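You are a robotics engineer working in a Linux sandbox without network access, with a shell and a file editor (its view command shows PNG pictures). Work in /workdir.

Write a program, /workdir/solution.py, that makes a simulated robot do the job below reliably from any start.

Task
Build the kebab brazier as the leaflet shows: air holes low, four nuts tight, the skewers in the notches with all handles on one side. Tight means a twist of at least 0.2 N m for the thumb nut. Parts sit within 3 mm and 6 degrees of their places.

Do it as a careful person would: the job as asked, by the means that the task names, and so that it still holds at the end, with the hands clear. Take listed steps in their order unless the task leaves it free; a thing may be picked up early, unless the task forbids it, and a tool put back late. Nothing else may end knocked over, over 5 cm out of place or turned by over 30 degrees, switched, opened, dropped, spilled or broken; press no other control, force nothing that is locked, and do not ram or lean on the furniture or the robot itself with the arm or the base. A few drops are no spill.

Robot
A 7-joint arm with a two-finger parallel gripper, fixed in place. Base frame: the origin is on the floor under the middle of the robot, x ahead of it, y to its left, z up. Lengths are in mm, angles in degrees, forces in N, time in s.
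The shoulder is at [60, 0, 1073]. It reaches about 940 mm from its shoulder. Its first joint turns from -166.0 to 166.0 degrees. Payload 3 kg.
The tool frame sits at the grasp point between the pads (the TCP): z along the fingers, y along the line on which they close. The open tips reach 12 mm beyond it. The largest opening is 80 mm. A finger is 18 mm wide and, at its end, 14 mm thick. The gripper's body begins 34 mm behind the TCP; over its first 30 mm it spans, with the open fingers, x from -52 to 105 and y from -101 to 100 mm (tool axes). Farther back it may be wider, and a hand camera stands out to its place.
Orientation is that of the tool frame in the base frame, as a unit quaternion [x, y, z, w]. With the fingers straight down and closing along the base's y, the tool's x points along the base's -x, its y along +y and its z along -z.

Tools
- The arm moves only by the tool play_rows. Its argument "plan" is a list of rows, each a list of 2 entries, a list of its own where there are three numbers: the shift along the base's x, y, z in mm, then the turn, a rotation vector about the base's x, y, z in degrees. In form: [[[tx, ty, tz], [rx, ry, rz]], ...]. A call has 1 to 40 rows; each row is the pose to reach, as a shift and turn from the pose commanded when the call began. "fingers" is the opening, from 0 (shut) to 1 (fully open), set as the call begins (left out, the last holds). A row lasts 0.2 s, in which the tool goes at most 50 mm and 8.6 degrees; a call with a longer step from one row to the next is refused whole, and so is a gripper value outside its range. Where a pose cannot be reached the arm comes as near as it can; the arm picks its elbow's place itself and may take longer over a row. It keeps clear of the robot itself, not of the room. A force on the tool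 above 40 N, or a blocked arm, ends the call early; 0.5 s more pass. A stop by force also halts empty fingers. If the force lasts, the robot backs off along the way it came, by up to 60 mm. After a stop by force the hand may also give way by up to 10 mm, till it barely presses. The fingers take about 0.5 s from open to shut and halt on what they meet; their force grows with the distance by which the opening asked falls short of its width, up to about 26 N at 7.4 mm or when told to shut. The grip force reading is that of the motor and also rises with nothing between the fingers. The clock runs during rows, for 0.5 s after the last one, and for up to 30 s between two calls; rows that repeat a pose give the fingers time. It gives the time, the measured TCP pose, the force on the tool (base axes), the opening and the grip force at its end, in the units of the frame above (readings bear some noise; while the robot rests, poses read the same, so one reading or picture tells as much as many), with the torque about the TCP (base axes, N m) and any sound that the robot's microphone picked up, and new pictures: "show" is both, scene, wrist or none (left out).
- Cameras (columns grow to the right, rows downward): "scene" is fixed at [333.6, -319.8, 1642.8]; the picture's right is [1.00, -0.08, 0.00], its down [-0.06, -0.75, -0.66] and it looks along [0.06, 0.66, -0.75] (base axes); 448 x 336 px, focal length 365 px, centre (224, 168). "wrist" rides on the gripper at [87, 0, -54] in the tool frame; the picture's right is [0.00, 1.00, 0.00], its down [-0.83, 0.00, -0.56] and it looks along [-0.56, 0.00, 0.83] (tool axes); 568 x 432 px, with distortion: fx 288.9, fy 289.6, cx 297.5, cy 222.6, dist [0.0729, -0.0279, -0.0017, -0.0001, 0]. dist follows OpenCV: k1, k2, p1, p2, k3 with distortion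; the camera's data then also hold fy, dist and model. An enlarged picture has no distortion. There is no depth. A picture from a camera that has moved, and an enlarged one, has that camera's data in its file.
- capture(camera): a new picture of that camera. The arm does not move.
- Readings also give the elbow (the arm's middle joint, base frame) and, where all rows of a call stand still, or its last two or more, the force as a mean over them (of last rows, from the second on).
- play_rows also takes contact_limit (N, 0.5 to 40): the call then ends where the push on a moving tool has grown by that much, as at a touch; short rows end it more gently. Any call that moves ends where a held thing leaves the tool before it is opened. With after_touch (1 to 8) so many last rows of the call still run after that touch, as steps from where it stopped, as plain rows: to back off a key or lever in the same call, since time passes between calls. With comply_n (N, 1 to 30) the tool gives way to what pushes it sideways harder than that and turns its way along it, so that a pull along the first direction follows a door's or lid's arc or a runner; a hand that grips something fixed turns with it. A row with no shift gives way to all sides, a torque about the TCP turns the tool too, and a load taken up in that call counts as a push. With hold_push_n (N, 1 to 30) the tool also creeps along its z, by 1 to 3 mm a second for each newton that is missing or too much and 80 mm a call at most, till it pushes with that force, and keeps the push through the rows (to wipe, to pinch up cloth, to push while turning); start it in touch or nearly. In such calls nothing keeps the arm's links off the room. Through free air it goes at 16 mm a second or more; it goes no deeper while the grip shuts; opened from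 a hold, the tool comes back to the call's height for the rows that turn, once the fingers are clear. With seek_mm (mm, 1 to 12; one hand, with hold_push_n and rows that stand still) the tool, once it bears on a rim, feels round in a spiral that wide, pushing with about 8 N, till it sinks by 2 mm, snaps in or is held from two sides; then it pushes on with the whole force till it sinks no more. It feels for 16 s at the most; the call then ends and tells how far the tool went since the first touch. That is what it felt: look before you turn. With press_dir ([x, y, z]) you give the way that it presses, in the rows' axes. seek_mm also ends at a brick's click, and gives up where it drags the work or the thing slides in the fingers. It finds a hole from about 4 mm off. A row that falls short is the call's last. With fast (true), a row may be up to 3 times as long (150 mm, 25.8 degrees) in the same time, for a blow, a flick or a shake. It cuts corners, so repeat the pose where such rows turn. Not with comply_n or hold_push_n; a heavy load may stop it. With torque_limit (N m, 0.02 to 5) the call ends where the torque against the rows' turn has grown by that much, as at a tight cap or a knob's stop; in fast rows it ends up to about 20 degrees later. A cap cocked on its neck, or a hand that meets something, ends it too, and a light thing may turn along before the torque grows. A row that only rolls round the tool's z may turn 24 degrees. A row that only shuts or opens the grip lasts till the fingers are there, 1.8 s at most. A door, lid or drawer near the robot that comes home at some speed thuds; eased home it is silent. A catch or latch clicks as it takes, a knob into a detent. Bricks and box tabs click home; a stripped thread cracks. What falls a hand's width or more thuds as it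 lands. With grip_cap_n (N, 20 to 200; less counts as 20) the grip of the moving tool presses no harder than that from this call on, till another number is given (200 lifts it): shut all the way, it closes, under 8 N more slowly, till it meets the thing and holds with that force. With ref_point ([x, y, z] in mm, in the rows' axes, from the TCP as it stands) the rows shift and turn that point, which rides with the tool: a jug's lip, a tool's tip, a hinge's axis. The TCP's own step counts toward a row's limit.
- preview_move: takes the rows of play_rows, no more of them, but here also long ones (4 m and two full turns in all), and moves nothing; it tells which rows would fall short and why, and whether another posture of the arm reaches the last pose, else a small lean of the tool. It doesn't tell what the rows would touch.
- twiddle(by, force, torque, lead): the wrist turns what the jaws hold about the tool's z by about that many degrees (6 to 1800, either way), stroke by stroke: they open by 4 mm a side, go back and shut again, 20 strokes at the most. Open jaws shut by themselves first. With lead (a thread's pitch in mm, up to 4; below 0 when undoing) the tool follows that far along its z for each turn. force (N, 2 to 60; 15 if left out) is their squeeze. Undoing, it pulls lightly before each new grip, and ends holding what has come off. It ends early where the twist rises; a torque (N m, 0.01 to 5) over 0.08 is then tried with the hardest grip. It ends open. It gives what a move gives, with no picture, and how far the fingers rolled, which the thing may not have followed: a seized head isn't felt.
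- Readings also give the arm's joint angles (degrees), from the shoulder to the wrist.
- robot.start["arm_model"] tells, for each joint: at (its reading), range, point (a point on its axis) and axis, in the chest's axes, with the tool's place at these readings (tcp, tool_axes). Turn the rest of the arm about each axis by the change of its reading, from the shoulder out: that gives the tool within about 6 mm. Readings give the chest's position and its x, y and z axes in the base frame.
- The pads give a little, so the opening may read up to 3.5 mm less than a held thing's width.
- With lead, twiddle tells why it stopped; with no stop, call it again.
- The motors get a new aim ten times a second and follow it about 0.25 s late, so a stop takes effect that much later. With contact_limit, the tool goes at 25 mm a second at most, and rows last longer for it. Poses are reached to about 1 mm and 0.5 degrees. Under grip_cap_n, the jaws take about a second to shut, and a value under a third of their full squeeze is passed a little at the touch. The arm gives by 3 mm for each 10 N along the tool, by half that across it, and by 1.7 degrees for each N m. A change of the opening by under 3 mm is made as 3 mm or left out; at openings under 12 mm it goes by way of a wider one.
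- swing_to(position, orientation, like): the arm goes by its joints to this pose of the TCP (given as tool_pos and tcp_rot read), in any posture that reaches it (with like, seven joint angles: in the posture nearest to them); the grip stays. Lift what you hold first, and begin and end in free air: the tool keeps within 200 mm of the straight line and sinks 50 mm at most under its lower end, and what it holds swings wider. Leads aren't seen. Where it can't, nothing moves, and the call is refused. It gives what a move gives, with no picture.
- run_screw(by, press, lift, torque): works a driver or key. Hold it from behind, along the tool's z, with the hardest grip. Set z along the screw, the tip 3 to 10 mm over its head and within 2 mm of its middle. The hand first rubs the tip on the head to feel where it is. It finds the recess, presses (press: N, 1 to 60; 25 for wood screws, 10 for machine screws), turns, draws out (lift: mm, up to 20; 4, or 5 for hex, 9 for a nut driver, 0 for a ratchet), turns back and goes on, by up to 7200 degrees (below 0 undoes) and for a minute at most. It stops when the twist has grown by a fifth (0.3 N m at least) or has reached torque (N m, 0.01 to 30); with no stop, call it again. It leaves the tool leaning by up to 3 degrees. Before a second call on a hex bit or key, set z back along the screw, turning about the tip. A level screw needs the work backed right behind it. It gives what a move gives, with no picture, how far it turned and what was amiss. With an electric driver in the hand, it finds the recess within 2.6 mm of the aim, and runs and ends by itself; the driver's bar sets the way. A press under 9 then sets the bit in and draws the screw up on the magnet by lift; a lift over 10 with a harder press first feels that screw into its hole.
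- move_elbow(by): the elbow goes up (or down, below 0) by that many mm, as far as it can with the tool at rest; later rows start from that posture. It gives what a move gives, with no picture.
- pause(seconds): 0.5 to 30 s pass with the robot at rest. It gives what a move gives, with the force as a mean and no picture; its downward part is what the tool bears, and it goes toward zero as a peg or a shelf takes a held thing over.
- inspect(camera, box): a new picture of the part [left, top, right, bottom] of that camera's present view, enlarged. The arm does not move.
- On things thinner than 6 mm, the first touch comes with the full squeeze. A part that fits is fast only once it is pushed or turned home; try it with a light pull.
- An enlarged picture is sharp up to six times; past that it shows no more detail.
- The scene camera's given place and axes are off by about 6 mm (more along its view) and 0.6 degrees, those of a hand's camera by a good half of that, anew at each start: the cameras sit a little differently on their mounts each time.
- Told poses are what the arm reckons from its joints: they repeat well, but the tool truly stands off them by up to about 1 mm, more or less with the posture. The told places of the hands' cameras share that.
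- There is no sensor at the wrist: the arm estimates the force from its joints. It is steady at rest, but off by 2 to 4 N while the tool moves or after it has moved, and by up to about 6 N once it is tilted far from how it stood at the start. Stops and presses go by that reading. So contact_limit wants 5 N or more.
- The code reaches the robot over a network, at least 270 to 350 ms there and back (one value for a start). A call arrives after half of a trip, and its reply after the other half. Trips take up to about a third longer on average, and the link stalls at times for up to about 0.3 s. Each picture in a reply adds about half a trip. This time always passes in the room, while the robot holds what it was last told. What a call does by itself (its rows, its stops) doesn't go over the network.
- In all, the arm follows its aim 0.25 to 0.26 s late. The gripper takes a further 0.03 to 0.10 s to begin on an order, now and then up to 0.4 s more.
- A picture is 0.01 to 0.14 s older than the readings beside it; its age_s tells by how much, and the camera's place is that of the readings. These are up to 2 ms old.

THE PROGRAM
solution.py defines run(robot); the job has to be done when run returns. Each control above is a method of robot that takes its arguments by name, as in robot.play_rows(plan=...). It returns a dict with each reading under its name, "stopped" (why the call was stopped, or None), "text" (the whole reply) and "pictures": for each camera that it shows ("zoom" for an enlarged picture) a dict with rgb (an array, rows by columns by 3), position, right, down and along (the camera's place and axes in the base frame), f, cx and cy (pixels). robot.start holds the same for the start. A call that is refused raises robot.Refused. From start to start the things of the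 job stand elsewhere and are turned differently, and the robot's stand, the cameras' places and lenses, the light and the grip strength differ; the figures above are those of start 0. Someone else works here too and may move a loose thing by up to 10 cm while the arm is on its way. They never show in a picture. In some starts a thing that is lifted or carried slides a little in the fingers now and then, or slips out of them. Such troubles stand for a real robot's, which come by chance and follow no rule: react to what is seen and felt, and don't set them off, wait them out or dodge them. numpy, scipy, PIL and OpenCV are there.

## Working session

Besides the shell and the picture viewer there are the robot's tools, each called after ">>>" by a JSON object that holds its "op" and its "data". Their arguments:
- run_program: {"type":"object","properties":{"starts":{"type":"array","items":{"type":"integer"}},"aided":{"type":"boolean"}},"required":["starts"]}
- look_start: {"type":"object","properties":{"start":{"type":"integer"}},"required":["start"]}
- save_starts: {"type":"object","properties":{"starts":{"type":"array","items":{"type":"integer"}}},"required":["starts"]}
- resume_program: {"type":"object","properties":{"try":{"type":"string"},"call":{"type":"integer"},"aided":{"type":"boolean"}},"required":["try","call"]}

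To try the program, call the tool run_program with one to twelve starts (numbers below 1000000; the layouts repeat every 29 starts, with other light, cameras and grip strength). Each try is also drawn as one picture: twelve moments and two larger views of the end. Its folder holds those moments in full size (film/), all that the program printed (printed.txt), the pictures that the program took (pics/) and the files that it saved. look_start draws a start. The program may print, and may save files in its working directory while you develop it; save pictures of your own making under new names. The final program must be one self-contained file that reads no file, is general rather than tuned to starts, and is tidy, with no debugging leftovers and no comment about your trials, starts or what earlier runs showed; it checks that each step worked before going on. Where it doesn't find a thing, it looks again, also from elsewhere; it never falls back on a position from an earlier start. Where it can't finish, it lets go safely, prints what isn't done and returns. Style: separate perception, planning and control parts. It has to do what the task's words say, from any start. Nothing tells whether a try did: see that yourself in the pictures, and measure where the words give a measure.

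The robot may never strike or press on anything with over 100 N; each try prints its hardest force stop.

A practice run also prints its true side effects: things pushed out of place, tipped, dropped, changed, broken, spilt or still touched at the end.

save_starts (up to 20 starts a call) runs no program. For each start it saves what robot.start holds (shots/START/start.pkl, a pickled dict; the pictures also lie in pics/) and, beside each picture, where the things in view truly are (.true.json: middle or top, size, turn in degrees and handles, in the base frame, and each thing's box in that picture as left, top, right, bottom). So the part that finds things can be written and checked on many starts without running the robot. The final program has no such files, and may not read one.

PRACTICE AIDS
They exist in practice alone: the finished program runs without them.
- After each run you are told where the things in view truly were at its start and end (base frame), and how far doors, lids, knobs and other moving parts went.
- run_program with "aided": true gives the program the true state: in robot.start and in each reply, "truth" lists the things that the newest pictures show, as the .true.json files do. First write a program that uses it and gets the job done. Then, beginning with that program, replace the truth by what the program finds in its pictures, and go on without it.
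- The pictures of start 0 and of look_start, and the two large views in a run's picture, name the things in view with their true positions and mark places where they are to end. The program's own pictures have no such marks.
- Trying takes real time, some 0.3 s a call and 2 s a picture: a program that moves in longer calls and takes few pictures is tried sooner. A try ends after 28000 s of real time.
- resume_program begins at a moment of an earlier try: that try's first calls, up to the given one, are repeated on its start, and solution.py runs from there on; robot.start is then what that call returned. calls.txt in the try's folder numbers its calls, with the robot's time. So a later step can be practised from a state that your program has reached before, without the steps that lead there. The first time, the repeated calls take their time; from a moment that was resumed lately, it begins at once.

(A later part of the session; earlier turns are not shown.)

```bash
cd /workdir; cat src/48_fallen.py src/75_survey.py
```

```text
# ----------------------------------------------------------------------------
# Perception: finding a thing that has fallen or been moved, however it lies
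# ----------------------------------------------------------------------------

Fall = namedtuple("Fall", "attitudes variants likenesses")


def leanings(rolls, pitches):
    return [turn(y=pitch) @ turn(x=roll) for roll, pitch in product(rolls, pitches)]


def slides(*lengths):
    return [shift(length) for length in lengths]


FLIP = leanings((0, 180), [0])
ROLLS = leanings(range(0, 360, 15), [0])
HOLES_HIGH = [shift(z=36) @ turn(x=180)]
RAIL_ROLLS = leanings((0, 20, -20, 45, -45, 90, -90, 124, -124), [0])
NUT_TURNS = FLIP + [turn(z=yaw) @ turn(y=80) for yaw in range(0, 360, 45)]
POST_TURNS = [turn(z=roll) for roll in (0, 30, 60)]
FALLS = {POST: Fall(leanings([0], (0, 40, 70, 90)), POST_TURNS, POST_TURNS),
         LONG_PLATE: Fall(leanings([90], range(0, 41, 5)), ROLLS, slides(0, 22, -22, 44, -44) + HOLES_HIGH),
         SHORT_PLATE: Fall(leanings([90], range(0, 91, 15)), ROLLS, slides(0, 26, -26) + HOLES_HIGH),
         GRATE: Fall(leanings((0, 20, 40), (0, 12, -12, 25, -25)), slides(0, 4, -4), slides(0, 12, -12, 24, -24)),
         RAIL: Fall(leanings([0], (0, 7, 15, 25, 40)), RAIL_ROLLS, RAIL_ROLLS + slides(12, -12, 38, -38, 76, -76)),
         NUT: Fall(FLIP, NUT_TURNS, NUT_TURNS),
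         SKEWER: Fall(leanings([0], (0, 15, 35, 60)), [turn(), turn(z=180)], leanings([0], (0, 5, -5, 10, -10)))}


REPOSES = {POST: [POST.resting(turn(y=90))], GRATE: [], SKEWER: SKEWER.stances[:1],
           RAIL: [RAIL.resting(turn(x=roll)) for roll in (90, 124)],
           NUT: [NUT.resting(turn(y=tilt)) for tilt in (73, 180)],
           **{kind: [kind.resting(turn(x=90))] for kind in PLATES}}


def seek_fallen(scene, kind, space, hints=(), tries=5):
    """The best free fit of a kind of thing: at the hinted poses, or where its colour shows unaccounted for."""
    fall, others = FALLS[kind], scene.solid().grown(-1)
    middle = kind.patches[0].solid.frames[:, :3, 3].mean(0)
    swing = float(np.clip(1200 / kind.size.max(), 6, 25))
    spread = {NUT: (7, 7, 7, 25, 25, 0), SKEWER: (7, 7, 7, 0, 10, 10)}.get(kind, (7, 7, 7, 15, swing, swing))

    def fit(start, search):
        views = nearest_views(space.views, transform(start, middle))
        found = fit_pose(views, kind.marks, start, spread, search, pose(middle), others)
        skin = transform(found.pose, kind.skin)
        sunk = (skin[:, 2] < scene.table - 6) | others.grown(-2).contains(skin)
        return found if sunk.mean() < 0.1 else found._replace(count=0)

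    def best(start, changes, search):
        return max((fit(start @ about(middle, change), search) for change in changes), key=merit)

    hinted = max((fit(hint, 5) for hint in hints), key=merit, default=None)
    fits = [best(hinted.pose, fall.likenesses, 4)] if hinted else []
    guesses = [guess for attitude in fall.attitudes
               for guess in space.search(kind.patches, kind.resting(attitude), 1, 0.2, lifts=14, count=3)]
    guesses = [guess for _, guess in sorted(guesses, key=lambda entry: -entry[0])]
    for attempt in range(tries):
        if not guesses or attempt and any(each.support > 0.75 and each.count > kind.size.max() for each in fits):
            break
        guess = guesses.pop(0)
        fits.append(best(best(guess, fall.variants, 7).pose, fall.likenesses, 4))
        guesses = [other for other in guesses if distance(other, guess) > 10 or angle(other, guess) > 15]
    return max(fits, key=merit, default=Fit(np.eye(4), 0, 0))


def levelled(kind, frame):
    """A round thing's pose, turned about its own axis till its y lies level."""
    if kind is SKEWER:
        return frame @ turn(x=np.degrees(np.arctan2(-frame[2, 1], frame[2, 2])))
    return frame @ turn(z=np.degrees(np.arctan2(frame[2, 1], frame[2, 0]))) if kind is NUT else frame


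def reposed(scene, kind, fit, views):
    """A fit set down on the bare table in an attitude that is stable there, if the pictures agree."""
    others, frame = scene.solid().grown(-1), levelled(kind, fit.pose)
    centre = transform(frame, kind.middle)
    for repose in REPOSES[kind]:
        upward = max((twin[:3, :3] @ repose[2, :3] for twin in kind.twins(frame)), key=lambda way: way[2])
        drop = centre[2] - scene.table - transform(repose, kind.middle)[2]
        if upward[2] > 0.95 and abs(drop) < 12:
            laid = shift(z=-drop) @ about(centre, turn(*np.degrees(np.cross(upward, UP)))) @ frame
            level = fit_pose(nearest_views(views, centre), kind.marks, laid, (6, 6, 0, 0, 0, 5), 6,
                             inverse(laid) @ pose(centre - drop * UP), others)
            if level.count > 0.75 * fit.count and not others.grown(-2).contains(transform(level.pose, kind.skin)).any():
                return level
    return fit


def is_seated(kind, frame, seat):
    along, across, up = transform(inverse(seat), transform(frame, kind.middle)) - kind.middle
    raised = NUT_TRAVEL + 5 if kind is NUT else 0
    return (np.hypot(along, across) < (2.5 if kind in (GRATE, SKEWER) else 4) and -4 < up < 3.5 + raised
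            and min(angle(frame, twin) for twin in kind.twins(seat)) < (12 if kind in (NUT, POST) else 5))


def is_slotted(thing, rack):
    skin = transform(inverse(rack.pose), thing.skin)
    foot = skin[skin[:, 2] < RACK.size[2] - 6]
    return len(foot) > 10 and np.abs(wrap(foot[:, 1], SLOT_PITCH)).mean() < 4 and np.abs(foot[:, 1]).max() < 54


def settle(scene, thing, frame, views):
    """Take a lost thing back into the scene at a pose: in a seat, in the rack, on the table or anyhow."""
    kind = thing.kind
    thing.pose, thing.carrier, thing.tight = levelled(kind, frame), None, False
    seats = [seat for seat in scene.vacant(kind) if is_seated(kind, thing.pose, seat)]
    if seats:
        thing.pose, thing.carrier = (pose(frame[:3, 3], seats[0][:3, :3]) if kind is NUT else seats[0]), scene.base
    elif kind in PLATES:
        thing.carrier = scene.rack if is_slotted(thing, scene.rack) else None
        if thing.carrier and tilt_of(frame) < 12:
            thing.pose = shift(z=scene.table + SLOT_FLOOR - frame[2, 3]) @ frame
    elif kind is not SKEWER and tilt_of(frame) < 12 and abs(frame[2, 3] - scene.table) < 5:
        upright = scene.examine(kind, scene.laid(thing.pose, np.eye(4)), views)
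        if kind in (NUT, POST) or tilt_of(frame) < 4:
            thing.pose = upright.pose
    thing.fallen |= kind is not SKEWER and tilt_of(thing.pose) > 12
    scene.lost.remove(thing)
    scene.things.append(thing)


def seek_lost(scene, views, centre, reach):
    """Seek the lost things round a point; gives those that were found."""
    found = []
    for thing in list(scene.lost):
        space = ColourSpace(views, np.r_[centre[:2], scene.table], reach, 140, known=scene.things, quorum=2.5)
        slots = [scene.rack.pose @ slot for kind, slot in RACK_LOAD if kind is thing.kind]
        usual = [place for place in [thing.stand] + scene.vacant(thing.kind) + slots
                 if all(distance(place, other.pose) > 10 for other in scene.of_kind(thing.kind))]
        leaning = [about(thing.stand[:3, 3] * (1, 1, 0) + scene.table * UP, turn(*lean * scene.rack.pose[:3, 0])) @ thing.stand
                   for lean in (2.5, -2.5, 5, -5) if thing.carrier is scene.rack]
        fit = reposed(scene, thing.kind, seek_fallen(scene, thing.kind, space, [thing.pose] + usual + leaning), views)
        plain = max((track_standing(scene, Thing(thing.kind, place), nearest_views(views, place[:3, 3]), 4)
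                     for place in usual), key=merit, default=fit)
        if plain.count > 40 and plain.support > max(0.6, fit.support - 0.1):
            fit = plain
        if fit.support > 0.5 and fit.count > max(40, 0.6 * thing.kind.size.max()):
            settle(scene, thing, fit.pose, views)
            found.append(thing)
    return found


def follow_carrier(scene, carrier, views):
    """Bring the pose of the base, the rack or the skewers' rest up to date."""
    kind = carrier.kind
    fit = track_standing(scene, carrier, nearest_views(views, carrier.centre), 6)
    if fit.tried > 150 and fit.support < 0.45:
        rest = scene.supposing([carrier, *scene.riders(carrier)])
        space = ColourSpace(views, carrier.pose[:3, 3], 260, 30, known=rest.things)
        fits = [track_standing(rest, Thing(kind, guess), nearest_views(views, guess[:3, 3]), 10)
                for _, guess in space.search(kind.patches[:1], np.eye(4), kind.folds, count=3)]
        fit = max([fit] + fits, key=merit)
    if fit.count > 100 and fit.support > 0.35:
        scene.move(carrier, min(kind.twins(fit.pose), key=lambda twin: angle(twin, carrier.pose)))


def review(scene, views, suspect):
    """Find a suspect thing anew, and with it all round it that is no longer as it was."""
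    place = suspect.centre
    if suspect.kind in STEPS:
        scene.forget(suspect)
    near = [thing for thing in scene.things if thing.solid.gap(place[:, None]) < 130]
    for thing in near:
        if thing.kind in (BASE, RACK, REST):
            follow_carrier(scene, thing, views)
    for thing in near:
        if thing.kind in STEPS and (thing.carrier is not scene.base or thing.kind is suspect.kind):
            fit = track_standing(scene, thing, nearest_views(views, thing.centre), 4)
            if fit.tried > 40 and fit.support < {scene.base: 0.35, scene.rack: 0.5, None: 0.65}[thing.carrier]:
                scene.forget(thing)
            elif fit.tried > 40 and thing.carrier is not scene.base:
                thing.pose = fit.pose
    seek_lost(scene, views, place, 330)
# ----------------------------------------------------------------------------
# Control: the first look over the table
# ----------------------------------------------------------------------------

Station = namedtuple("Station", "aside radius yaw pitch")
FIRST_STATIONS = [[Station(aside, 600, 180, 17) for aside in group]
                  for group in ((20, 0, -20), (-45, 45), (70, -70), (-95, 95))]
MAIN_STATIONS = [Station(-46, 610, 180, 17), Station(-20, 480, 180, 25), Station(20, 480, 180, 25),
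                 Station(44, 600, 180, 17), Station(24, 720, 335, 22), Station(-24, 720, 335, 22)]
SPARE_STATIONS = [Station(-55, 720, 300, 22), Station(-55, 460, 180, 25), Station(0, 440, 180, 28),
                  Station(55, 460, 180, 25), Station(50, 720, 300, 22), Station(0, 720, 335, 22)]


class Surveyor:
    """Looks the table over, calibrates the hand's camera and builds the scene."""

    HEIGHT = 330.0

    def __init__(self, robot, arm, eye):
        self.robot = robot
        self.arm = arm
        self.eye = eye
        self.kinematics = arm.kinematics

    def visit(self, tools):
        shots = []
        for tool in tools:
            if self.kinematics.solve(tool) is not None:
                self.arm.swing(tool)
                shots.append(self.eye.shoot())
        return shots

    def station_poses(self, stations, centre):
        middle = self.kinematics.azimuth(centre)
        foot = np.r_[self.kinematics.shoulder[:2], centre[2] + self.HEIGHT]
        return [downward(foot + radius * heading(middle + aside), middle + aside + yaw, pitch)
                for aside, radius, yaw, pitch in stations]

    def seek_base(self):
        centre = work_centre(self.robot.start["pictures"]["scene"])
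        if centre is None:
            centre = np.r_[self.arm.pose[:2, 3], np.mean(TABLE_HEIGHTS)]
        shots = []
        for stations in FIRST_STATIONS:
            shots += self.visit(self.station_poses(stations, np.r_[centre[:2], self.kinematics.shoulder[2] - self.HEIGHT]))
            self.eye.balance = table_balance([shot.picture for shot in shots], centre)
            pads = pad_view(shots, self.eye.balance)
            self.eye.correction = inverse(pads.told) @ pads.pose
            base = find_base([self.eye.view(shot) for shot in shots], centre)
            if base is not None:
                return shots, base
        raise Setback("the base is nowhere to be seen")

    def survey(self):
        if self.arm.opening < Arm.FULL_OPENING - 2:
            self.arm.set_opening(Arm.FULL_OPENING)
        shots, base = self.seek_base()
        centre = base[:3, 3]
        azimuth = self.kinematics.azimuth(centre)
        shots += self.visit(self.station_poses(MAIN_STATIONS, centre))
        shots += self.visit([downward(centre + (0, 0, 255) + 20 * heading(azimuth + yaw), azimuth + yaw, 14)
                             for yaw in (345, 270, 180, 95)])
        self.eye.balance = table_balance([shot.picture for shot in shots], centre)
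        views = [self.eye.view(shot) for shot in shots]
        self.eye.correction, base = calibrate(views, pad_view(shots, self.eye.balance), shots[0], base)
        scene = Scene(max(BASE.twins(base), key=lambda twin: twin[:3, 1] @ heading(azimuth)))
        scene.take_stock(views)
        if scene.missing():
            shots = self.visit(self.station_poses(SPARE_STATIONS, centre))
            views += [self.eye.view(shot) for shot in shots]
            scene.take_stock(views)
        if scene.missing():
            scene.take_stock(views, 0.6)
        if RACK in scene.missing():
            raise Setback("the rack of plates is nowhere to be seen")
        scene.lost = [Thing(kind, scene.base.pose) for kind in scene.missing() if kind in STEPS
                      for _ in range(STOCK[kind] - len(scene.of_kind(kind)))]
        return scene
```

```bash
cd /workdir; cat src/30_camera.py src/15_colours.py src/35_search.py
```

```text
# ----------------------------------------------------------------------------
# Perception: pictures, and the fit of a known shape to its outline in them
# ----------------------------------------------------------------------------

class View:
    """A straightened, balanced picture with its camera's pose and what of the hand is in the way."""

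    def __init__(self, picture, correction=np.eye(4), balance=np.ones(3), hand=NOTHING):
        self.focal = np.array([picture["f"], picture.get("fy", picture["f"])], float)
        self.centre = np.array([picture["cx"], picture["cy"]], float) - 0.5
        self.size = np.array(picture["rgb"].shape[1::-1])
        self.matrix = np.r_[np.c_[np.diag(self.focal), self.centre], [UP]]
        columns, rows = cv2.initUndistortRectifyMap(self.matrix, np.array(picture.get("dist", np.zeros(5)), float),
                                                    None, self.matrix, tuple(self.size), cv2.CV_32FC1)
        straight = cv2.remap(picture["rgb"], columns, rows, cv2.INTER_CUBIC, borderMode=cv2.BORDER_REPLICATE)
        self.rgb = straight.astype(np.float32) * np.float32(balance)
        self.valid = (columns > 1) & (columns < self.size[0] - 2) & (rows > 1) & (rows < self.size[1] - 2)
        left, _, right = np.linalg.svd(np.array([picture["right"], picture["down"], picture["along"]], float).T)
        self.told = pose(picture["position"], left @ right)
        self.pose = self.told @ correction
        self.hand = hand
        self.cues = {}

    @property
    def position(self):
        return self.pose[:3, 3]

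    def cue(self, measure):
        if measure not in self.cues:
            self.cues[measure] = measure(cv2.GaussianBlur(self.rgb, (0, 0), 0.7)).astype(np.float32)
        return self.cues[measure]

    def pixels(self, local):
        return local[..., :2] / np.maximum(local[..., 2:], 1e-3) * self.focal + self.centre

    def project(self, points):
        return self.pixels(transform(inverse(self.pose), points))

    def rays(self, pixels):
        """Directions in the camera's frame, 1 deep."""
        return np.c_[(np.reshape(pixels, (-1, 2)) - self.centre) / self.focal, np.ones(np.size(pixels) // 2)]

    def at_height(self, pixels, height):
        rays = self.rays(pixels) @ self.pose[:3, :3].T
        return self.position + rays * ((height - self.position[2]) / np.minimum(rays[:, 2], -1e-3))[:, None]

    def pixel_size(self, point):
        return float(np.linalg.norm(point - self.position) / self.focal[0])

    def mask(self, solid):
        """The pixels that a solid covers."""
        image = np.zeros(self.rgb.shape[:2], np.uint8)
        for corners in map(rim, solid.at(inverse(self.pose)).corners()):
            if corners is not None:
                cv2.fillConvexPoly(image, np.round(np.clip(self.pixels(corners), -3e4, 3e4)).astype(np.int32), 1)
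        return image

    def clear(self):
        """1 where the picture shows the room, 0 where it shows the hand or nothing."""
        if "clear" not in self.cues:
            blocked = cv2.dilate(self.mask(self.hand), np.ones((5, 5), np.uint8)) > 0
            self.cues["clear"] = (self.valid & ~blocked).astype(np.float32)
        return self.cues["clear"]


def sample(image, pixels):
    """Interpolated values at pixels; 0 outside of the picture."""
    pixels = np.atleast_2d(np.float32(np.clip(pixels, -100, 1e4)))
    if not pixels.size:
        return np.zeros(pixels.shape[:-1] + image.shape[2:])
    values = cv2.remap(image, pixels.reshape(len(pixels), -1, 2), None, cv2.INTER_LINEAR)
    return values.reshape(pixels.shape[:-1] + image.shape[2:])


def rim(piece, near=8.0):
    """The corners, in order, of the outline of a convex piece that is given in a camera's frame."""
    ahead, behind = piece[piece[:, 2] >= near], piece[piece[:, 2] < near]
    if len(ahead) and len(behind):
        share = (ahead[:, None, 2:] - near) / (ahead[:, None, 2:] - behind[None, :, 2:])
        ahead = np.vstack([ahead, (ahead[:, None] * (1 - share) + behind[None] * share).reshape(-1, 3)])
    if len(ahead) < 3:
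        return None
    order = cv2.convexHull((1000 * ahead[:, :2] / ahead[:, 2:]).astype(np.float32), returnPoints=False)[:, 0]
    return ahead[order] if len(order) > 2 else None


def outline(view, shape, frame, others=NOTHING, spacing=4.0):
    """Points of a shape's visible outline (in its own frame), their pixels and outward normals."""
    to_camera = inverse(view.pose) @ frame
    rims = [corners for corners in map(rim, placed(to_camera, shape)) if corners is not None]
    flats = [view.pixels(corners) for corners in rims]
    sides = [np.roll(flat, -1, 0) - flat for flat in flats]
    outwards = [unit(np.c_[side[:, 1], -side[:, 0]]) for side in sides]
    points, normals, owners = [np.zeros((0, 3))], [np.zeros((0, 2))], [np.zeros(0)]
    for index, (corners, side) in enumerate(zip(rims, sides)):
        run = np.r_[0, np.cumsum(np.linalg.norm(side, axis=1))]
        marks = np.arange(min(spacing, run[-1]) / 2, run[-1], spacing)
        first = np.clip(np.searchsorted(run, marks) - 1, 0, None)
        start, end = corners[first], np.roll(corners, -1, 0)[first]
        share = ((marks - run[first]) / np.diff(run)[first])[:, None]
        share = share / end[:, 2:] / (share / end[:, 2:] + (1 - share) / start[:, 2:])
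        points.append(start + (end - start) * share)
        normals.append(outwards[index][first])
        owners.append(np.full(len(marks), index))
    points, normals, owners = map(np.concatenate, (points, normals, owners))
    pixels = view.pixels(points)
    keep = sample(view.clear(), pixels[:, None] + normals[:, None] * [[-3], [3]]).min(1, initial=1) > 0.99
    for index, (flat, outward) in enumerate(zip(flats, outwards)):
        keep &= (owners == index) | np.any((pixels + 2.5 * normals) @ outward.T > np.sum(flat * outward, 1), axis=1)
    keep[keep] = ~others.hides(view.position, transform(view.pose, points[keep]), 1.0)
    return transform(inverse(to_camera), points[keep]), pixels[keep], normals[keep]


def find_edges(view, colour, pixels, normals, reach):
    """How far along each normal the colour ends, in pixels; NaN where no edge shows."""
    if not len(pixels):
        return np.zeros(0)
    steps = np.arange(-np.ceil(reach) - 4, np.ceil(reach) + 4.1, 0.5)
    lines = pixels[:, None] + normals[:, None] * steps[None, :, None]
    if colour is MIRROR:
        slopes = gaussian_filter1d(sample(view.cue(logarithm), lines), 2.0, axis=1, order=1)
        drop = 7.0 * np.linalg.norm(slopes + 1.5 * (slopes - slopes.mean(2, keepdims=True)), axis=2)
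    else:
        drop = -6.5 * gaussian_filter1d(sample(view.cue(colour.contrast), lines), 2.0, axis=1, order=1)
    usable = minimum_filter1d(sample(view.clear(), lines), 9, axis=1) > 0.99
    peaks = usable & (np.abs(steps) <= reach) & (drop >= np.roll(drop, 1, 1)) & (drop >= np.roll(drop, -1, 1))
    strength = np.where(peaks, drop, 0) * (1 - 0.4 * np.abs(steps) / reach)
    best = np.clip(strength.argmax(1), 8, len(steps) - 9)
    rows = np.arange(len(best))[:, None]
    found = strength.max(1) > 0.12

    # Colour ratios are not linear in the blur, so the edge itself is placed by plain intensity.
    window = sample(view.rgb, lines)[rows, best[:, None] + np.arange(-8, 9)]
    contrast = unit(window[:, 2:5].mean(1) - window[:, 12:15].mean(1))
    slope = -gaussian_filter1d(np.einsum("nsc,nc->ns", window, contrast), 1.4, axis=1, order=1)
    peak = slope[:, 5:12].argmax(1) + 5
    before, at, after = slope[rows, peak[:, None] + np.arange(-1, 2)].T
    fraction = np.clip(0.5 * (before - after) / np.minimum(before - 2 * at + after, -1e-6), -1, 1)
    return np.where(found, steps[best] + 0.5 * (peak - 8 + fraction), np.nan)


Edges = namedtuple("Edges", "points pixels normals")


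class Fit(namedtuple("Fit", "pose count tried")):
    """A pose, with the number of outline points that agree with it and of those that should show."""

    @property
    def support(self):
        return self.count / max(self.tried, 1)


def merit(fit):
    return fit.count * fit.support ** 2


def match_outline(view, features, frame, reach, others=NOTHING):
    """The edges near the expected outlines, and the number of outline points that were tried."""
    matches, tried = [], 0
    for feature in features:
        points, pixels, normals = outline(view, feature.shape, frame, others)
        offsets = find_edges(view, feature.colour, pixels, normals, reach)
        good = np.isfinite(offsets)
        matches.append((points[good], (pixels + normals * offsets[:, None])[good], normals[good]))
        tried += len(points)
    return Edges(*map(np.vstack, zip(*matches))), tried


def edge_errors(view, to_camera, edges):
    return np.sum((view.pixels(transform(to_camera, edges.points)) - edges.pixels) * edges.normals, axis=1)


def robust_solve(errors, start, spread, scale, rounds=4):
    """Gauss-Newton with outliers weighted down and a prior of that spread about zero."""
    values = np.array(start, float)
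    prior = 1.0 / np.asarray(spread, float) ** 2
    error = errors(values)
    jacobian = np.stack([(errors(values + 0.01 * axis) - error) / 0.01 for axis in np.eye(len(values))], 1)
    for _ in range(rounds):
        weighted = jacobian.T / (1 + (error / scale) ** 2) ** 2 / max(scale, 1.0) ** 2
        values -= np.linalg.solve(weighted @ jacobian + np.diag(prior), weighted @ error + prior * values)
        error = errors(values)
    return values


def fit_pose(views, features, guess, spread, search, pivot=np.eye(4), others=NOTHING):
    """Refine a thing's pose from its outlines.

    spread is the expected error of the guess along and about the axes of pivot (a frame on the
    thing), 0 where it is exact. search is how far off, in mm, the outline may lie at first.
    """
    spread = np.asarray(spread, float)
    free = spread > 0

    def moved(values):
        step = np.zeros(6)
        step[free] = values
        return guess @ pivot @ nudge(step) @ inverse(pivot)

    def errors(values):
        frame = moved(values)
        return np.concatenate([edge_errors(view, camera @ frame, edges)
                               for view, camera, (edges, _) in zip(views, cameras, matches)])

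    cameras = [inverse(view.pose) for view in views]
    grains = [view.pixel_size(transform(guess, pivot[:3, 3])) for view in views]
    finest = min(grains, default=1.0)
    values = np.zeros(free.sum())
    for reach in np.geomspace(max(search / finest, 3.0), 2.5, 2 + int(np.log2(1 + search / finest))):
        matches = [match_outline(view, features, moved(values), max(reach * finest / grain, 2.5), others)
                   for view, grain in zip(views, grains)]
        tried = sum(count for _, count in matches)
        if sum(len(edges.points) for edges, _ in matches) < 6:
            return Fit(guess, 0, tried)
        values = robust_solve(errors, values, spread[free], max(0.55 * reach, 0.8))
    return Fit(moved(values), int(np.sum(np.abs(errors(values)) < max(1.2, 0.7 / finest))), tried)
# ----------------------------------------------------------------------------
# Colours, in pictures that are balanced to make the table a neutral 1
# ----------------------------------------------------------------------------

Colour = namedtuple("Colour", "likeness contrast")


def ramp(value, none, full):
    return np.clip((value - none) / (full - none), 0, 1)


def excess(rgb, first, second):
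    return (rgb[..., first] - rgb[..., second]) / (rgb[..., first] + rgb[..., second] + 0.08)


def tinted(rgb, lowest, highest, strength):
    """Likeness to a warm colour whose hue (0 red, 90 yellow) lies in a range."""
    reddish, yellowish = excess(rgb, 0, 1), excess(rgb, 1, 2)
    hue = np.degrees(np.arctan2(yellowish, reddish))
    return (ramp(np.hypot(reddish, yellowish), 0.6 * strength, strength)
            * ramp(hue, lowest - 4, lowest + 4) * ramp(hue, highest + 4, highest - 4))


def logarithm(rgb):
    return np.log(np.maximum(rgb, 0) + 0.05)


def darkness(rgb):
    return -logarithm(rgb.mean(-1)) / 1.4


def gleam(rgb):
    """Likeness to a thin line that is colder and lighter than both its sides."""
    return ramp(cv2.morphologyEx(excess(rgb, 2, 0) - 0.3 * darkness(rgb), cv2.MORPH_TOPHAT, np.ones((9, 9))), 0.03, 0.15)


def dots(rgb):
    """Likeness to a small spot that differs from what lies round it on every side."""
    strokes = [np.ones((1, 15), np.uint8), np.ones((15, 1), np.uint8), np.eye(11, dtype=np.uint8),
               np.eye(11, dtype=np.uint8)[::-1]]
    spots = [np.min([cv2.morphologyEx(image, hat, stroke) for stroke in strokes], axis=0)
             for image in (darkness(rgb), 1.5 * excess(rgb, 0, 2)) for hat in (cv2.MORPH_TOPHAT, cv2.MORPH_BLACKHAT)]
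    return ramp(np.max(spots, axis=0), 0.015, 0.07)


def stripes(rgb):
    """Likeness to close bars that are not of wood."""
    ridges = cv2.morphologyEx(darkness(rgb), cv2.MORPH_CLOSE, np.ones((9, 9))) - darkness(rgb)
    ridges = ramp(ridges, 0.03, 0.1) * ramp(excess(rgb, 0, 2), 0.25, 0.15)
    return ramp(cv2.GaussianBlur(ridges, (0, 0), 4), 0.15, 0.35)


def glinting(measure):
    """A measure with the pale highlights in it filled in."""
    disc = cv2.getStructuringElement(cv2.MORPH_ELLIPSE, (15, 15))

    def filled(rgb):
        plain = measure(rgb).astype(np.float32)
        return plain + ramp(rgb.mean(-1), 0.9, 1.1) * (cv2.morphologyEx(plain, cv2.MORPH_CLOSE, disc) - plain)

    return filled


BLACK = Colour(lambda rgb: ramp(rgb.mean(-1), 0.62, 0.45) * ramp(excess(rgb, 0, 2), 0.15, 0.05), darkness)
IRON = Colour(stripes, lambda rgb: 3 * excess(rgb, 2, 0) + 0.3 * darkness(rgb))
SHEEN = Colour(None, lambda rgb: -2 * darkness(rgb))
INK = Colour(lambda rgb: ramp(rgb.mean(-1), 0.75, 0.5), darkness)
RED = Colour(lambda rgb: np.maximum(tinted(rgb, -40, 28, 0.3), ramp(excess(rgb, 0, 1), 0.27, 0.36)),
             lambda rgb: 2 * excess(rgb, 0, 1))
BROWN = Colour(lambda rgb: tinted(rgb, 33, 60, 0.2), lambda rgb: 2.5 * excess(rgb, 0, 1) + 0.5 * darkness(rgb))
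WOOD = Colour(lambda rgb: tinted(rgb, 50, 82, 0.22), lambda rgb: 1.8 * excess(rgb, 0, 2) + 0.3 * darkness(rgb))
BRASS = Colour(glinting(lambda rgb: tinted(rgb, 72, 100, 0.2)),
               glinting(lambda rgb: 0.7 * np.tanh(4 * excess(rgb, 1, 2))))
STEEL = Colour(lambda rgb: ramp(excess(rgb, 2, 0), 0.02, 0.06) * ramp(rgb.mean(-1), 0.3, 0.45),
               lambda rgb: 2.5 * excess(rgb, 2, 0))
GLEAM = Colour(gleam, STEEL.contrast)
HOLE = Colour(dots, None)
MIRROR = Colour(None, None)
# ----------------------------------------------------------------------------
# Perception: finding things by the colours that several pictures agree on
# ----------------------------------------------------------------------------

def spread_out(points, count):
    """Some of the points, as far from each other as may be."""
    chosen = [int(np.linalg.norm(points - points.mean(0), axis=1).argmin())]
    gaps = np.full(len(points), np.inf)
    while len(chosen) < min(count, len(points)):
        gaps = np.minimum(gaps, np.linalg.norm(points - points[chosen[-1]], axis=1))
        chosen.append(int(gaps.argmax()))
    return points[chosen]


def probe_points(patch, margin=7.0, count=30):
    """Points within a coloured solid and points just beside it, as seen from above."""
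    within = patch.grown(-3).skin(4.0)
    skin = patch.skin(3.0)
    around = (skin[:, None] + margin * np.array([heading(way) for way in range(0, 360, 45)])).reshape(-1, 3)
    beside = around[cKDTree(skin[:, :2]).query(around[:, :2])[0] > margin - 1]
    return spread_out(within, count), spread_out(beside, count)


class ColourSpace:
    """How much each point over the table looks like a colour, as a mean over the pictures that show it."""

    STOREY = 4.0

    def __init__(self, views, centre, reach, height=104.0, cell=2.5, known=(), quorum=0.5):
        self.views = views
        self.known = list(known)
        self.origin = np.array(centre, float) - (reach, reach, 0)
        self.step = np.array([cell, cell, self.STOREY])
        self.shape = np.array([2 * reach / cell + 1, 2 * reach / cell + 1, height / self.STOREY + 1]).astype(int)
        self.volumes = {}
        self.coverage = np.maximum(self.gather([view.clear() for view in views], 20.0), 20.0 * quorum).astype(np.uint8)

    def gather(self, images, gain, divisor=None):
        volume = np.zeros(self.shape[::-1], np.uint8)
        for storey in range(self.shape[2]):
            plane = np.c_[np.diag(self.step)[:, :2], self.origin + UP * storey * self.STOREY]
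            total = np.zeros(self.shape[1::-1], np.float32)
            for view, image in zip(self.views, images):
                mapping = view.matrix @ inverse(view.pose)[:3] @ np.vstack([plane, UP])
                total += cv2.warpPerspective(image, mapping, tuple(self.shape[:2]),
                                             flags=cv2.INTER_LINEAR | cv2.WARP_INVERSE_MAP)
            volume[storey] = np.clip(total * gain / (1 if divisor is None else divisor[storey]), 0, 255)
        return volume

    def volume(self, colour):
        """The likeness to a colour, less what the known things of that colour account for."""
        if colour not in self.volumes:
            known = Solid.union(thing.solid.grown(2) for thing in self.known
                                if thing.kind is LEAFLET or colour in thing.kind.colours)
            images = [view.cue(colour.likeness) * view.clear() * (1 - view.mask(known)) for view in self.views]
            self.volumes[colour] = self.gather(images, 255 * 20.0, self.coverage)
        return self.volumes[colour]

    def cells(self, points):
        cells = np.clip(np.rint((points - self.origin) / self.step).astype(int), 0, self.shape - 1)
        return (cells[..., 2] * self.shape[1] + cells[..., 1]) * self.shape[0] + cells[..., 0]

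    def search(self, patches, stance, folds, least=0.25, lifts=1, count=25):
        """Poses of a stance that put the patches on their colours, with their scores, the best first.

        It is tried at so many lifts, two storeys apart.
        """
        solids = [patch.solid.at(stance) for patch in patches]
        probes = [probe_points(solid, 3 * self.step[0]) for solid in solids]
        anchor = probes[0][0][0]
        storey = int(np.clip(round(anchor[2] / self.STOREY), 0, self.shape[2] - 1))
        seeds = np.argwhere(self.volume(patches[0].colour)[storey::2][:lifts] > 100)[:, ::-1] * (1, 1, 2)
        seeds = seeds[(seeds[:, 0] + 3 * seeds[:, 1]) % (1 + min(len(seeds) // 3000, 4)) == 0] * self.step + self.origin
        to_anchor = shift(-anchor[0], -anchor[1])
        radius = np.linalg.norm((probes[0][1] - anchor)[:, :2], axis=1).max()
        yaws = np.arange(0, 360 / folds, np.degrees(1.6 * self.step[0] / radius))
        middle = self.origin + self.step * (self.shape // 2) * (1, 1, 0)
        starts = self.cells(seeds)[:, None] - self.cells(middle)
        scores = np.zeros((len(yaws), len(seeds)))
        for (index, yaw), (patch, sides) in product(enumerate(yaws), zip(patches, probes)):
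            for sign, points in zip((1, -1), sides):
                cells = starts + self.cells(transform(level_pose(*middle, yaw) @ to_anchor, points))
                scores[index] += sign * self.volume(patch.colour).take(cells, mode="clip").mean(1)
        best, turns, found = scores.max(0) / 255 / len(patches), yaws[scores.argmax(0)], []
        while len(best) and best.max() > least and len(found) < count:
            index = best.argmax()
            frame = level_pose(*seeds[index], turns[index]) @ to_anchor
            found.append((float(best[index]), frame @ stance))
            best[solids[0].at(frame).grown(6).contains(seeds + UP * anchor[2])] = 0
            best[index] = 0
        return found
```

```bash
cd /workdir; cat dev/tail_log.py; cat dev/rec.py; cat tmp/p1.py; cat dev/par.sh dev/par2.sh dev/res.sh dev/ed.py
```

```text
import pickle, time, traceback, sys
LOG=open('out.txt','w'); REC=dict(shots=[],events=[]); G={}
np.set_printoptions(suppress=True,precision=1,linewidth=220)
def P(*a): print('%4.0f'%G.get('clock',0),*a,file=LOG,flush=True)
NAMES={'post':'corner post','rail':'notched rail','grate':'coal grate','skewer':'short skewer','long plate':'long plate','short plate':'short plate','nut':'thumb nut'}
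def terr(kind,frame):
    T=[t for t in G.get('truth') or [] if t['name']==NAMES.get(kind.name)]
    if not T: return ''
    c=transform(frame,kind.middle); t=min(T,key=lambda t:np.linalg.norm(c-t['centre']))
    return 'ERR %s yaw %.1f tilt %.0f/%s'%(c-t['centre'],wrap(yaw_of(frame)-t['yaw']-(90 if kind is SKEWER else 0),360/kind.folds),tilt_of(frame),t.get('tilt'))
def six(a,b):
    d=inverse(a)@b; return np.r_[d[:3,3],rotation_between(np.eye(4),d)]
class Spy:
    def __init__(s,r): s.r=r; s.start=r.start; s.Refused=r.Refused; s.n=0
    def __getattr__(s,name):
        f=getattr(s.r,name)
        def call(**k):
            s.n+=1; rep=f(**k); G['clock']=rep.get('clock',G.get('clock',0)); G['n']=s.n; G['rep']=rep
            if name in('capture','inspect'): G['truth']=rep.get('truth')
            if name=='twiddle': P('  twiddle',k,'rolled',rep.get('fingers rolled'),'z %.1f'%(rep['tool_pos'][2]-740),rep['stopped'])
            elif rep.get('stopped') and 'contact_limit' not in k: P('  STOP',name,rep['stopped'],np.array(rep['tool_pos']))
            if 'thud' in rep['text'] or 'crack' in rep['text']: P('  SOUND',[l for l in rep['text'].split('\n') if 'thud' in l or 'crack' in l])
            return rep
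        return call
def wrapm(cls,name,before=None,after=None):
    f=getattr(cls,name) if isinstance(cls,type) else globals()[name]
    def g(*a,**k):
        if before: before(*a,**k)
        r=f(*a,**k)
        if after: after(r,*a,**k)
        return r
    if isinstance(cls,type): setattr(cls,name,g)
    else: globals()[name]=g
def snap(sc): return [(t.kind.name,t.pose.copy(),t.carrier and t.carrier.kind.name) for t in sc.things]
def ev(what,thing,fit,sc=None,**k): REC['events'].append(dict(what=what,shot=len(REC['shots'])-1,kind=thing.kind.name,guess=thing.pose.copy(),fit=tuple(fit),scene=sc and snap(sc),**k))
def pitch(t): return round(np.degrees(np.arctan2(t[2,0],-t[2,2])))
def pd(p): return 'w%d x%d p%d r%d>p%d r%d t%d'%(p.grip.width,p.grip.tool[0,3],pitch(p.pick.tool),roll_of(p.pick.tool),pitch(p.place.tool),roll_of(p.place.tool),tilt_of(p.place.frame))
def state(sc,eye):
    T=sc.things+sc.lost
    return dict(things=snap(sc),lost=[(t.kind.name,t.pose,None) for t in sc.lost],extra=[dict(fallen=t.fallen,tight=t.tight,home=t.home) for t in T],ground=sc.ground,table=sc.table,corr=eye.correction,bal=eye.balance,mount=eye.mount)
def on_shot(r,eye,*a):
    G['eye']=eye; REC['shots'].append(dict(n=G['n'],pic={k:v for k,v in r.picture.items() if k!='rgb'},tool=r.tool,opening=r.opening,truth=G.get('truth')))
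def on_plan(h,p):
    pickle.dump(state(h.scene,h.eye),open('state%d.pkl'%G['n'],'wb'))
    Bi=inverse(h.scene.base.pose); G['Bi']=Bi
    P('PLAN #%d'%G['n'],p.action,p.thing.kind.name,transform(Bi,p.thing.pose[:3,3]).round(),'->',transform(Bi,p.place.frame[:3,3]).round(),pd(p),'cost %.0f'%p.cost,'open',p.pick.opening,p.place.opening)
def on_look(b,t):
    st=state(b.scene,b.eye); st['suspect']=(t.kind.name,t.pose,t.fallen,b.scene.things.index(t) if t in b.scene.things else None); pickle.dump(st,open('state%d.pkl'%G['n'],'wb'))
def on_review(sc,views,t):
    REC.setdefault('reviews',[]).append(dict(shots=[s['n'] for s in REC['shots'][-len(views):]],scene=snap(sc),lost=[(x.kind.name,x.pose) for x in sc.lost],suspect=(t.kind.name,t.pose.copy(),sc.things.index(t) if t in sc.things else None),ground=sc.ground)); G['quiet']=True; P('REVIEW #%d'%G['n'],t.kind.name)
def on_settle(r,sc,t,frame,views):
    G['truth']=[x for s in REC['shots'][-len(views):] for x in s['truth'] or []]
    P('  FOUND',t.kind.name,transform(inverse(sc.base.pose),t.centre).round(),'tilt %.0f'%tilt_of(t.pose),t.carrier and t.carrier.kind.name,terr(t.kind,t.pose))
wrapm(Eye,'shoot',after=on_shot)
wrapm(Handler,'carry_out',before=on_plan)
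wrapm(None,'track_standing',after=lambda r,sc,t,v,s,held=None:(ev('standing',t,r,sc,held=held and (held.frames,held.halves)),P('  chk' if G.get('quiet') else '  see #%d'%G['n'],t.kind.name,'%d/%d'%r[1:],six(t.pose,r.pose)[[0,1,2,5]],terr(t.kind,r.pose))))
wrapm(None,'track_carrier',after=lambda r,sc,c,v,held:(ev('base',c,r,sc,held=(held.frames,held.halves)),P('  '+c.kind.name,'#%d'%G['n'],'%d/%d'%r[1:],six(c.pose,r.pose)[[0,1,5]])))
wrapm(None,'review',before=on_review,after=lambda r,sc,v,t:(G.update(quiet=False),sc.lost and P('  LOST',[x.kind.name for x in sc.lost],[(x['centre'],x.get('tilt')) for s in REC['shots'][-len(v):][:1] for x in s['truth'] or [] if x['name']==NAMES[sc.lost[0].kind.name]])))
wrapm(None,'settle',after=on_settle)
wrapm(None,'seek_fallen',after=lambda r,sc,k,*a:P('  seek',k.name,'%d/%d'%r[1:]))
wrapm(Builder,'look_into',before=on_look)
wrapm(None,'track_held',after=lambda r,sc,t,v,tool,*a:(ev('held',t,r),P('  held #%d'%G['n'],'%d/%d'%r[1:],six(tool,r.pose@inverse(t.pose)@tool),terr(t.kind,r.pose))))
wrapm(Handler,'inspect',before=lambda h,t:P('  inspect',terr(t.kind,t.pose)))
wrapm(Handler,'lower',after=lambda r,h,tool,push:P('  lower',push,'gap %.1f'%r,'F',np.array(G['rep']['wrist_force']),'o',h.arm.opening,(h.arm.stopped or '')[:30]))
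wrapm(Arm,'feel',after=lambda r,a,w:P('  feel',G['rep'].get('the tool went since the first touch'),(a.stopped or '')[17:70]))
wrapm(Handler,'grasp',after=lambda r,h,p:P('  grasped',h.arm.opening))
wrapm(Builder,'note',before=lambda b,s:P('SETBACK #%d'%G['n'],s,[transform(inverse(b.scene.base.pose),t.centre).round() for t in s.suspects[:2]]))
def final_report(sc,T):
    Bi=inverse(sc.base.pose); out=[]
    for kind in STEPS:
        for t in T or []:
            if t['name']==NAMES[kind.name]:
                c=transform(Bi,t['centre']); e=min((c-transform(s,kind.middle) for s in SEATS[kind]),key=np.linalg.norm); out.append('%s %.1f t%s'%(kind.name[:5],np.linalg.norm(e),t.get('tilt')))
    P('FINAL',out)
plain_run=run
def run(robot):
    t0=time.process_time()
    try: plain_run(Spy(robot))
    except Exception: P(traceback.format_exc()); raise
    finally:
        P('END cpu %.0f'%(time.process_time()-t0))
        if 'eye' in G: REC.update(corr=G['eye'].correction,bal=G['eye'].balance)
        REC['start']={k:v for k,v in robot.start.items()}; pickle.dump(REC,open('rec.pkl','wb'))
import sys; sys.path.insert(0,'/workdir/dev')
from off import *
from PIL import Image
KINDS={k.name:k for k in (BASE,POST,GRATE,RAIL,NUT,SKEWER,LONG_PLATE,SHORT_PLATE,RACK,REST,LEAFLET)}
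NAMES['nut']='thumb nut'
class Rec:
    def __init__(s,run):
        s.dir=f'/workdir/runs/{run}'; s.d=pickle.load(open(s.dir+'/rec.pkl','rb')); s.shots={x['n']:x for x in s.d['shots']}; s.events=s.d['events']
        for e in s.events: e['n']=s.d['shots'][e['shot']]['n']
    def shot(s,n):
        import glob
        x=s.shots[n]; F=sorted((g for g in glob.glob(s.dir+'/pics/*.png') if '/000_' not in g),key=lambda g:int(g.split('/')[-1].split('_')[0])); f=F[len(F)-len(s.shots)+list(s.shots).index(n)]
        return Shot(dict(x['pic'],rgb=np.array(Image.open(f).convert('RGB'))),x['tool'],x['opening'])
    def view(s,n):
        x=s.shot(n); return View(x.picture,s.d['corr'],s.d['bal'],finger_solid(x.opening).at(x.tool))
    def scene(s,e):
        th=[Thing(KINDS[k],p) for k,p,c in e['scene']]; sc=Scene(th[0].pose); sc.things=th; sc.base=th[0]
        for t,(k,p,c) in zip(th,e['scene']): t.carrier=c and [u for u in th if u.kind.name==c][0]
        return sc
def review_case(R,i):
    r=R.d['reviews'][i]; sc=R.scene(r); sc.ground=r['ground']; sc.lost=[Thing(KINDS[k],p) for k,p in r['lost']]
    k,p,j=r['suspect']; t=sc.things[j] if j is not None else next((x for x in sc.lost if np.allclose(x.pose,p)),None) or Thing(KINDS[k],p)
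    if j is None: t.fallen=True
    return sc,[R.view(n) for n in r['shots']],t,[x for n in r['shots'] for x in R.shots[n]['truth'] or []]
def load_state(run,call):
    st=pickle.load(open(f'/workdir/runs/{run}/state{call}.pkl','rb')); start=pickle.load(open(f'/workdir/runs/{run}/rec.pkl','rb'))['start']
    th=[Thing(KINDS[k],p) for k,p,c in st['things']]; sc=Scene(th[0].pose); sc.things=th; sc.base=th[0]; sc.ground=st['ground']; sc.table=st['table']
    for t,(k,p,c) in zip(th,st['things']): t.carrier=c and [u for u in th if u.kind.name==c][0]
    for t,extra in zip(th,st.get('extra',[])): t.__dict__.update(extra)
    return Planner(Kinematics(start),sc)
def plan_view(sc,out='/workdir/tmp/a.png',extra=(),k=1.0):
    pts=np.vstack([t.skin for t in sc.things])[:,:2]; lo=np.minimum(pts.min(0),0)-40; hi=pts.max(0)+40; im=np.full((*((hi-lo)*k).astype(int)[::-1],3),255,np.uint8)
    px=lambda p:np.int32(np.c_[p[:,0]-lo[0],hi[1]-p[:,1]]*k)
    for r in (500,650,800): cv2.circle(im,tuple(px(np.array([[60,0]]))[0].tolist()),int(r*k),(200,200,200))
    for s,col in [(t.solid,(0,0,255) if t.fallen else (0,0,0)) for t in sc.things]+[(e,(255,0,0)) for e in extra]:
        for c in s.corners(): cv2.polylines(im,[cv2.convexHull(px(c))],True,col)
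    if out: cv2.imwrite(out,im)
    return im
def survey_case(run):
    import re
    R=Rec(run); first=int(re.search(r'(?:PLAN|SETBACK) #(\d+)',open(R.dir+'/out.txt').read()).group(1))
    ns=[n for n in R.shots if n<=first]; st=pickle.load(open(f'{R.dir}/state{first}.pkl','rb'))
    truth={}
    for n in ns:
        for t in R.shots[n]['truth'] or []: truth[t['name'],tuple(np.round(t['centre']))]=t
    return R,[R.view(n) for n in ns],st,list(truth.values())
def any_survey(run):
    if run[:3] in('018','019'):
        corr,bal,B,things,st=pickle.load(open(f'/workdir/tmp/scene{run.split("start")[-1]}.pkl','rb'))
        shots=[Shot(*s) for s in pickle.load(open(f'/workdir/runs/{run}/survey.pkl','rb'))['shots']]
        return [View(x.picture,corr,bal,finger_solid(x.opening).at(x.tool)) for x in shots],B,st['truth']
    R,vs,st,T=survey_case(run); return vs,st['things'][0][1],T
import sys; sys.path.insert(0,'/workdir/dev')
from off import *
KINDS={k.name:k for k in list(STOCK)+[LONG_PLATE,SHORT_PLATE]}
def mkscene(s):
    c,b,B,T,st=pickle.load(open(f'/workdir/tmp/scene{s}.pkl','rb'))
    sc=Scene(B); rack=None
    for n,p in T[1:]:
        sc.things.append(Thing(KINDS[n],p,rack if 'plate' in n else None))
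        if n=='rack': rack=sc.things[-1]
    feet=np.vstack([t.skin for t in sc.things]); sc.ground=cv2.convexHull(np.float32(feet[feet[:,2]<sc.table+12,:2]))[:,0]
    return sc,st
def gd(g): return '(x%d y%d r%d p%d)'%(g.tool[0,3],round(yaw_of(g.tool)),round(np.degrees(np.arcsin(g.tool[2,1]))),round(np.degrees(np.arcsin(g.tool[2,0]))))
def pitch(t): return round(np.degrees(np.arctan2(t[2,0],-t[2,2])))
def pd(p): return '%s %s w%d p%d r%d>p%d r%d t%d c%.0f'%(p.action,p.thing.kind.name,p.grip.width,pitch(p.pick.tool),roll_of(p.pick.tool),pitch(p.place.tool),roll_of(p.place.tool),tilt_of(p.place.frame),p.cost)
def after(pl,p):
    if p.action is TOW: pl.scene.move(pl.scene.rack,p.place.frame@inverse(p.pick.frame)@pl.scene.rack.pose); return pl
    p.outcome.tight=True
    return pl.supposing([p.thing],[p.outcome])
def simulate(sc,k,steps=STEPS):
    pl=Planner(k,sc); out=[]; bad=[]
    for i,kind in enumerate(steps):
        o=[]
        for it in range(30):
            if not pl.is_open(kind): break
            p=pl.next_move(kind)
            if p is None:
                o.append('NONE %s'%[transform(inverse(sc.base.pose),t.pose[:3,3]).round().tolist()+[int(k.radius(t.centre))] for t in pl.scene.loose(kind)]); bad+=pl.scene.loose(kind)
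                pl=pl.supposing(pl.scene.loose(kind),[Thing(kind,x,sc.base) for x in pl.free_seats(kind)]); break
            pl=after(pl,p)
            if p.action is not SEAT or p.cost>20: o.append(pd(p))
        if o: out.append(kind.name[:5]+': '+', '.join(o))
    return out,bad
if __name__=='__main__':
  for s in sys.argv[1:]:
    sc,st=mkscene(s); t0=time.time(); out,bad=simulate(sc,Kinematics(st))
    print(s,'%.0fs'%(time.time()-t0),' | '.join(out),flush=True)
#!/bin/bash
# usage: par.sh script  (runs over layouts 0..19 on two cores)
export OMP_NUM_THREADS=1 OPENBLAS_NUM_THREADS=1
python3 $1 0 1 2 3 4 5 6 7 8 9 > /workdir/tmp/o1 2>&1 & python3 $1 10 11 12 13 14 15 16 17 18 19 > /workdir/tmp/o2 2>&1; wait; cat /workdir/tmp/o1 /workdir/tmp/o2
#!/bin/bash
# usage: par2.sh script args...  (splits the args over two cores)
export OMP_NUM_THREADS=1 OPENBLAS_NUM_THREADS=1; s=$1; shift; A=(); B=(); i=0
for x in "$@"; do if ((i++%2)); then B+=($x); else A+=($x); fi; done
python3 $s "${A[@]}" > /workdir/tmp/o1 2>&1 & python3 $s "${B[@]}" > /workdir/tmp/o2 2>&1; wait; cat /workdir/tmp/o1 /workdir/tmp/o2
#!/bin/bash
# usage: dev/res.sh RUN STATE [extra tails] -> builds a resuming solution and prints the call number
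cd /workdir; run=$1; st=$2; shift 2
echo "RESUME=('$run',$st)" > tmp/tail_where.py
python3 dev/build.py dev/tail_log.py "$@" dev/tail_resume.py tmp/tail_where.py
t=$(grep -m1 "\(PLAN\|SETBACK\) #$st " runs/$run/out.txt | awk '{print $1}')
awk -v t=$t -v s=$st '$2>t-0.6 && $2<t+0.6 && $1<=s' runs/$run/calls.txt
def sub(f,a,b,n=1):
    f='/workdir/src/'+f if '/' not in f else f
    s=open(f).read(); assert a in s,(f,a); open(f,'w').write(s.replace(a,b,n))
def between(f,a,b,new):
    f='/workdir/src/'+f if '/' not in f else f
    s=open(f).read(); i=s.index(a); j=s.index(b,i) if b else len(s); open(f,'w').write(s[:i]+new+s[j:])
```

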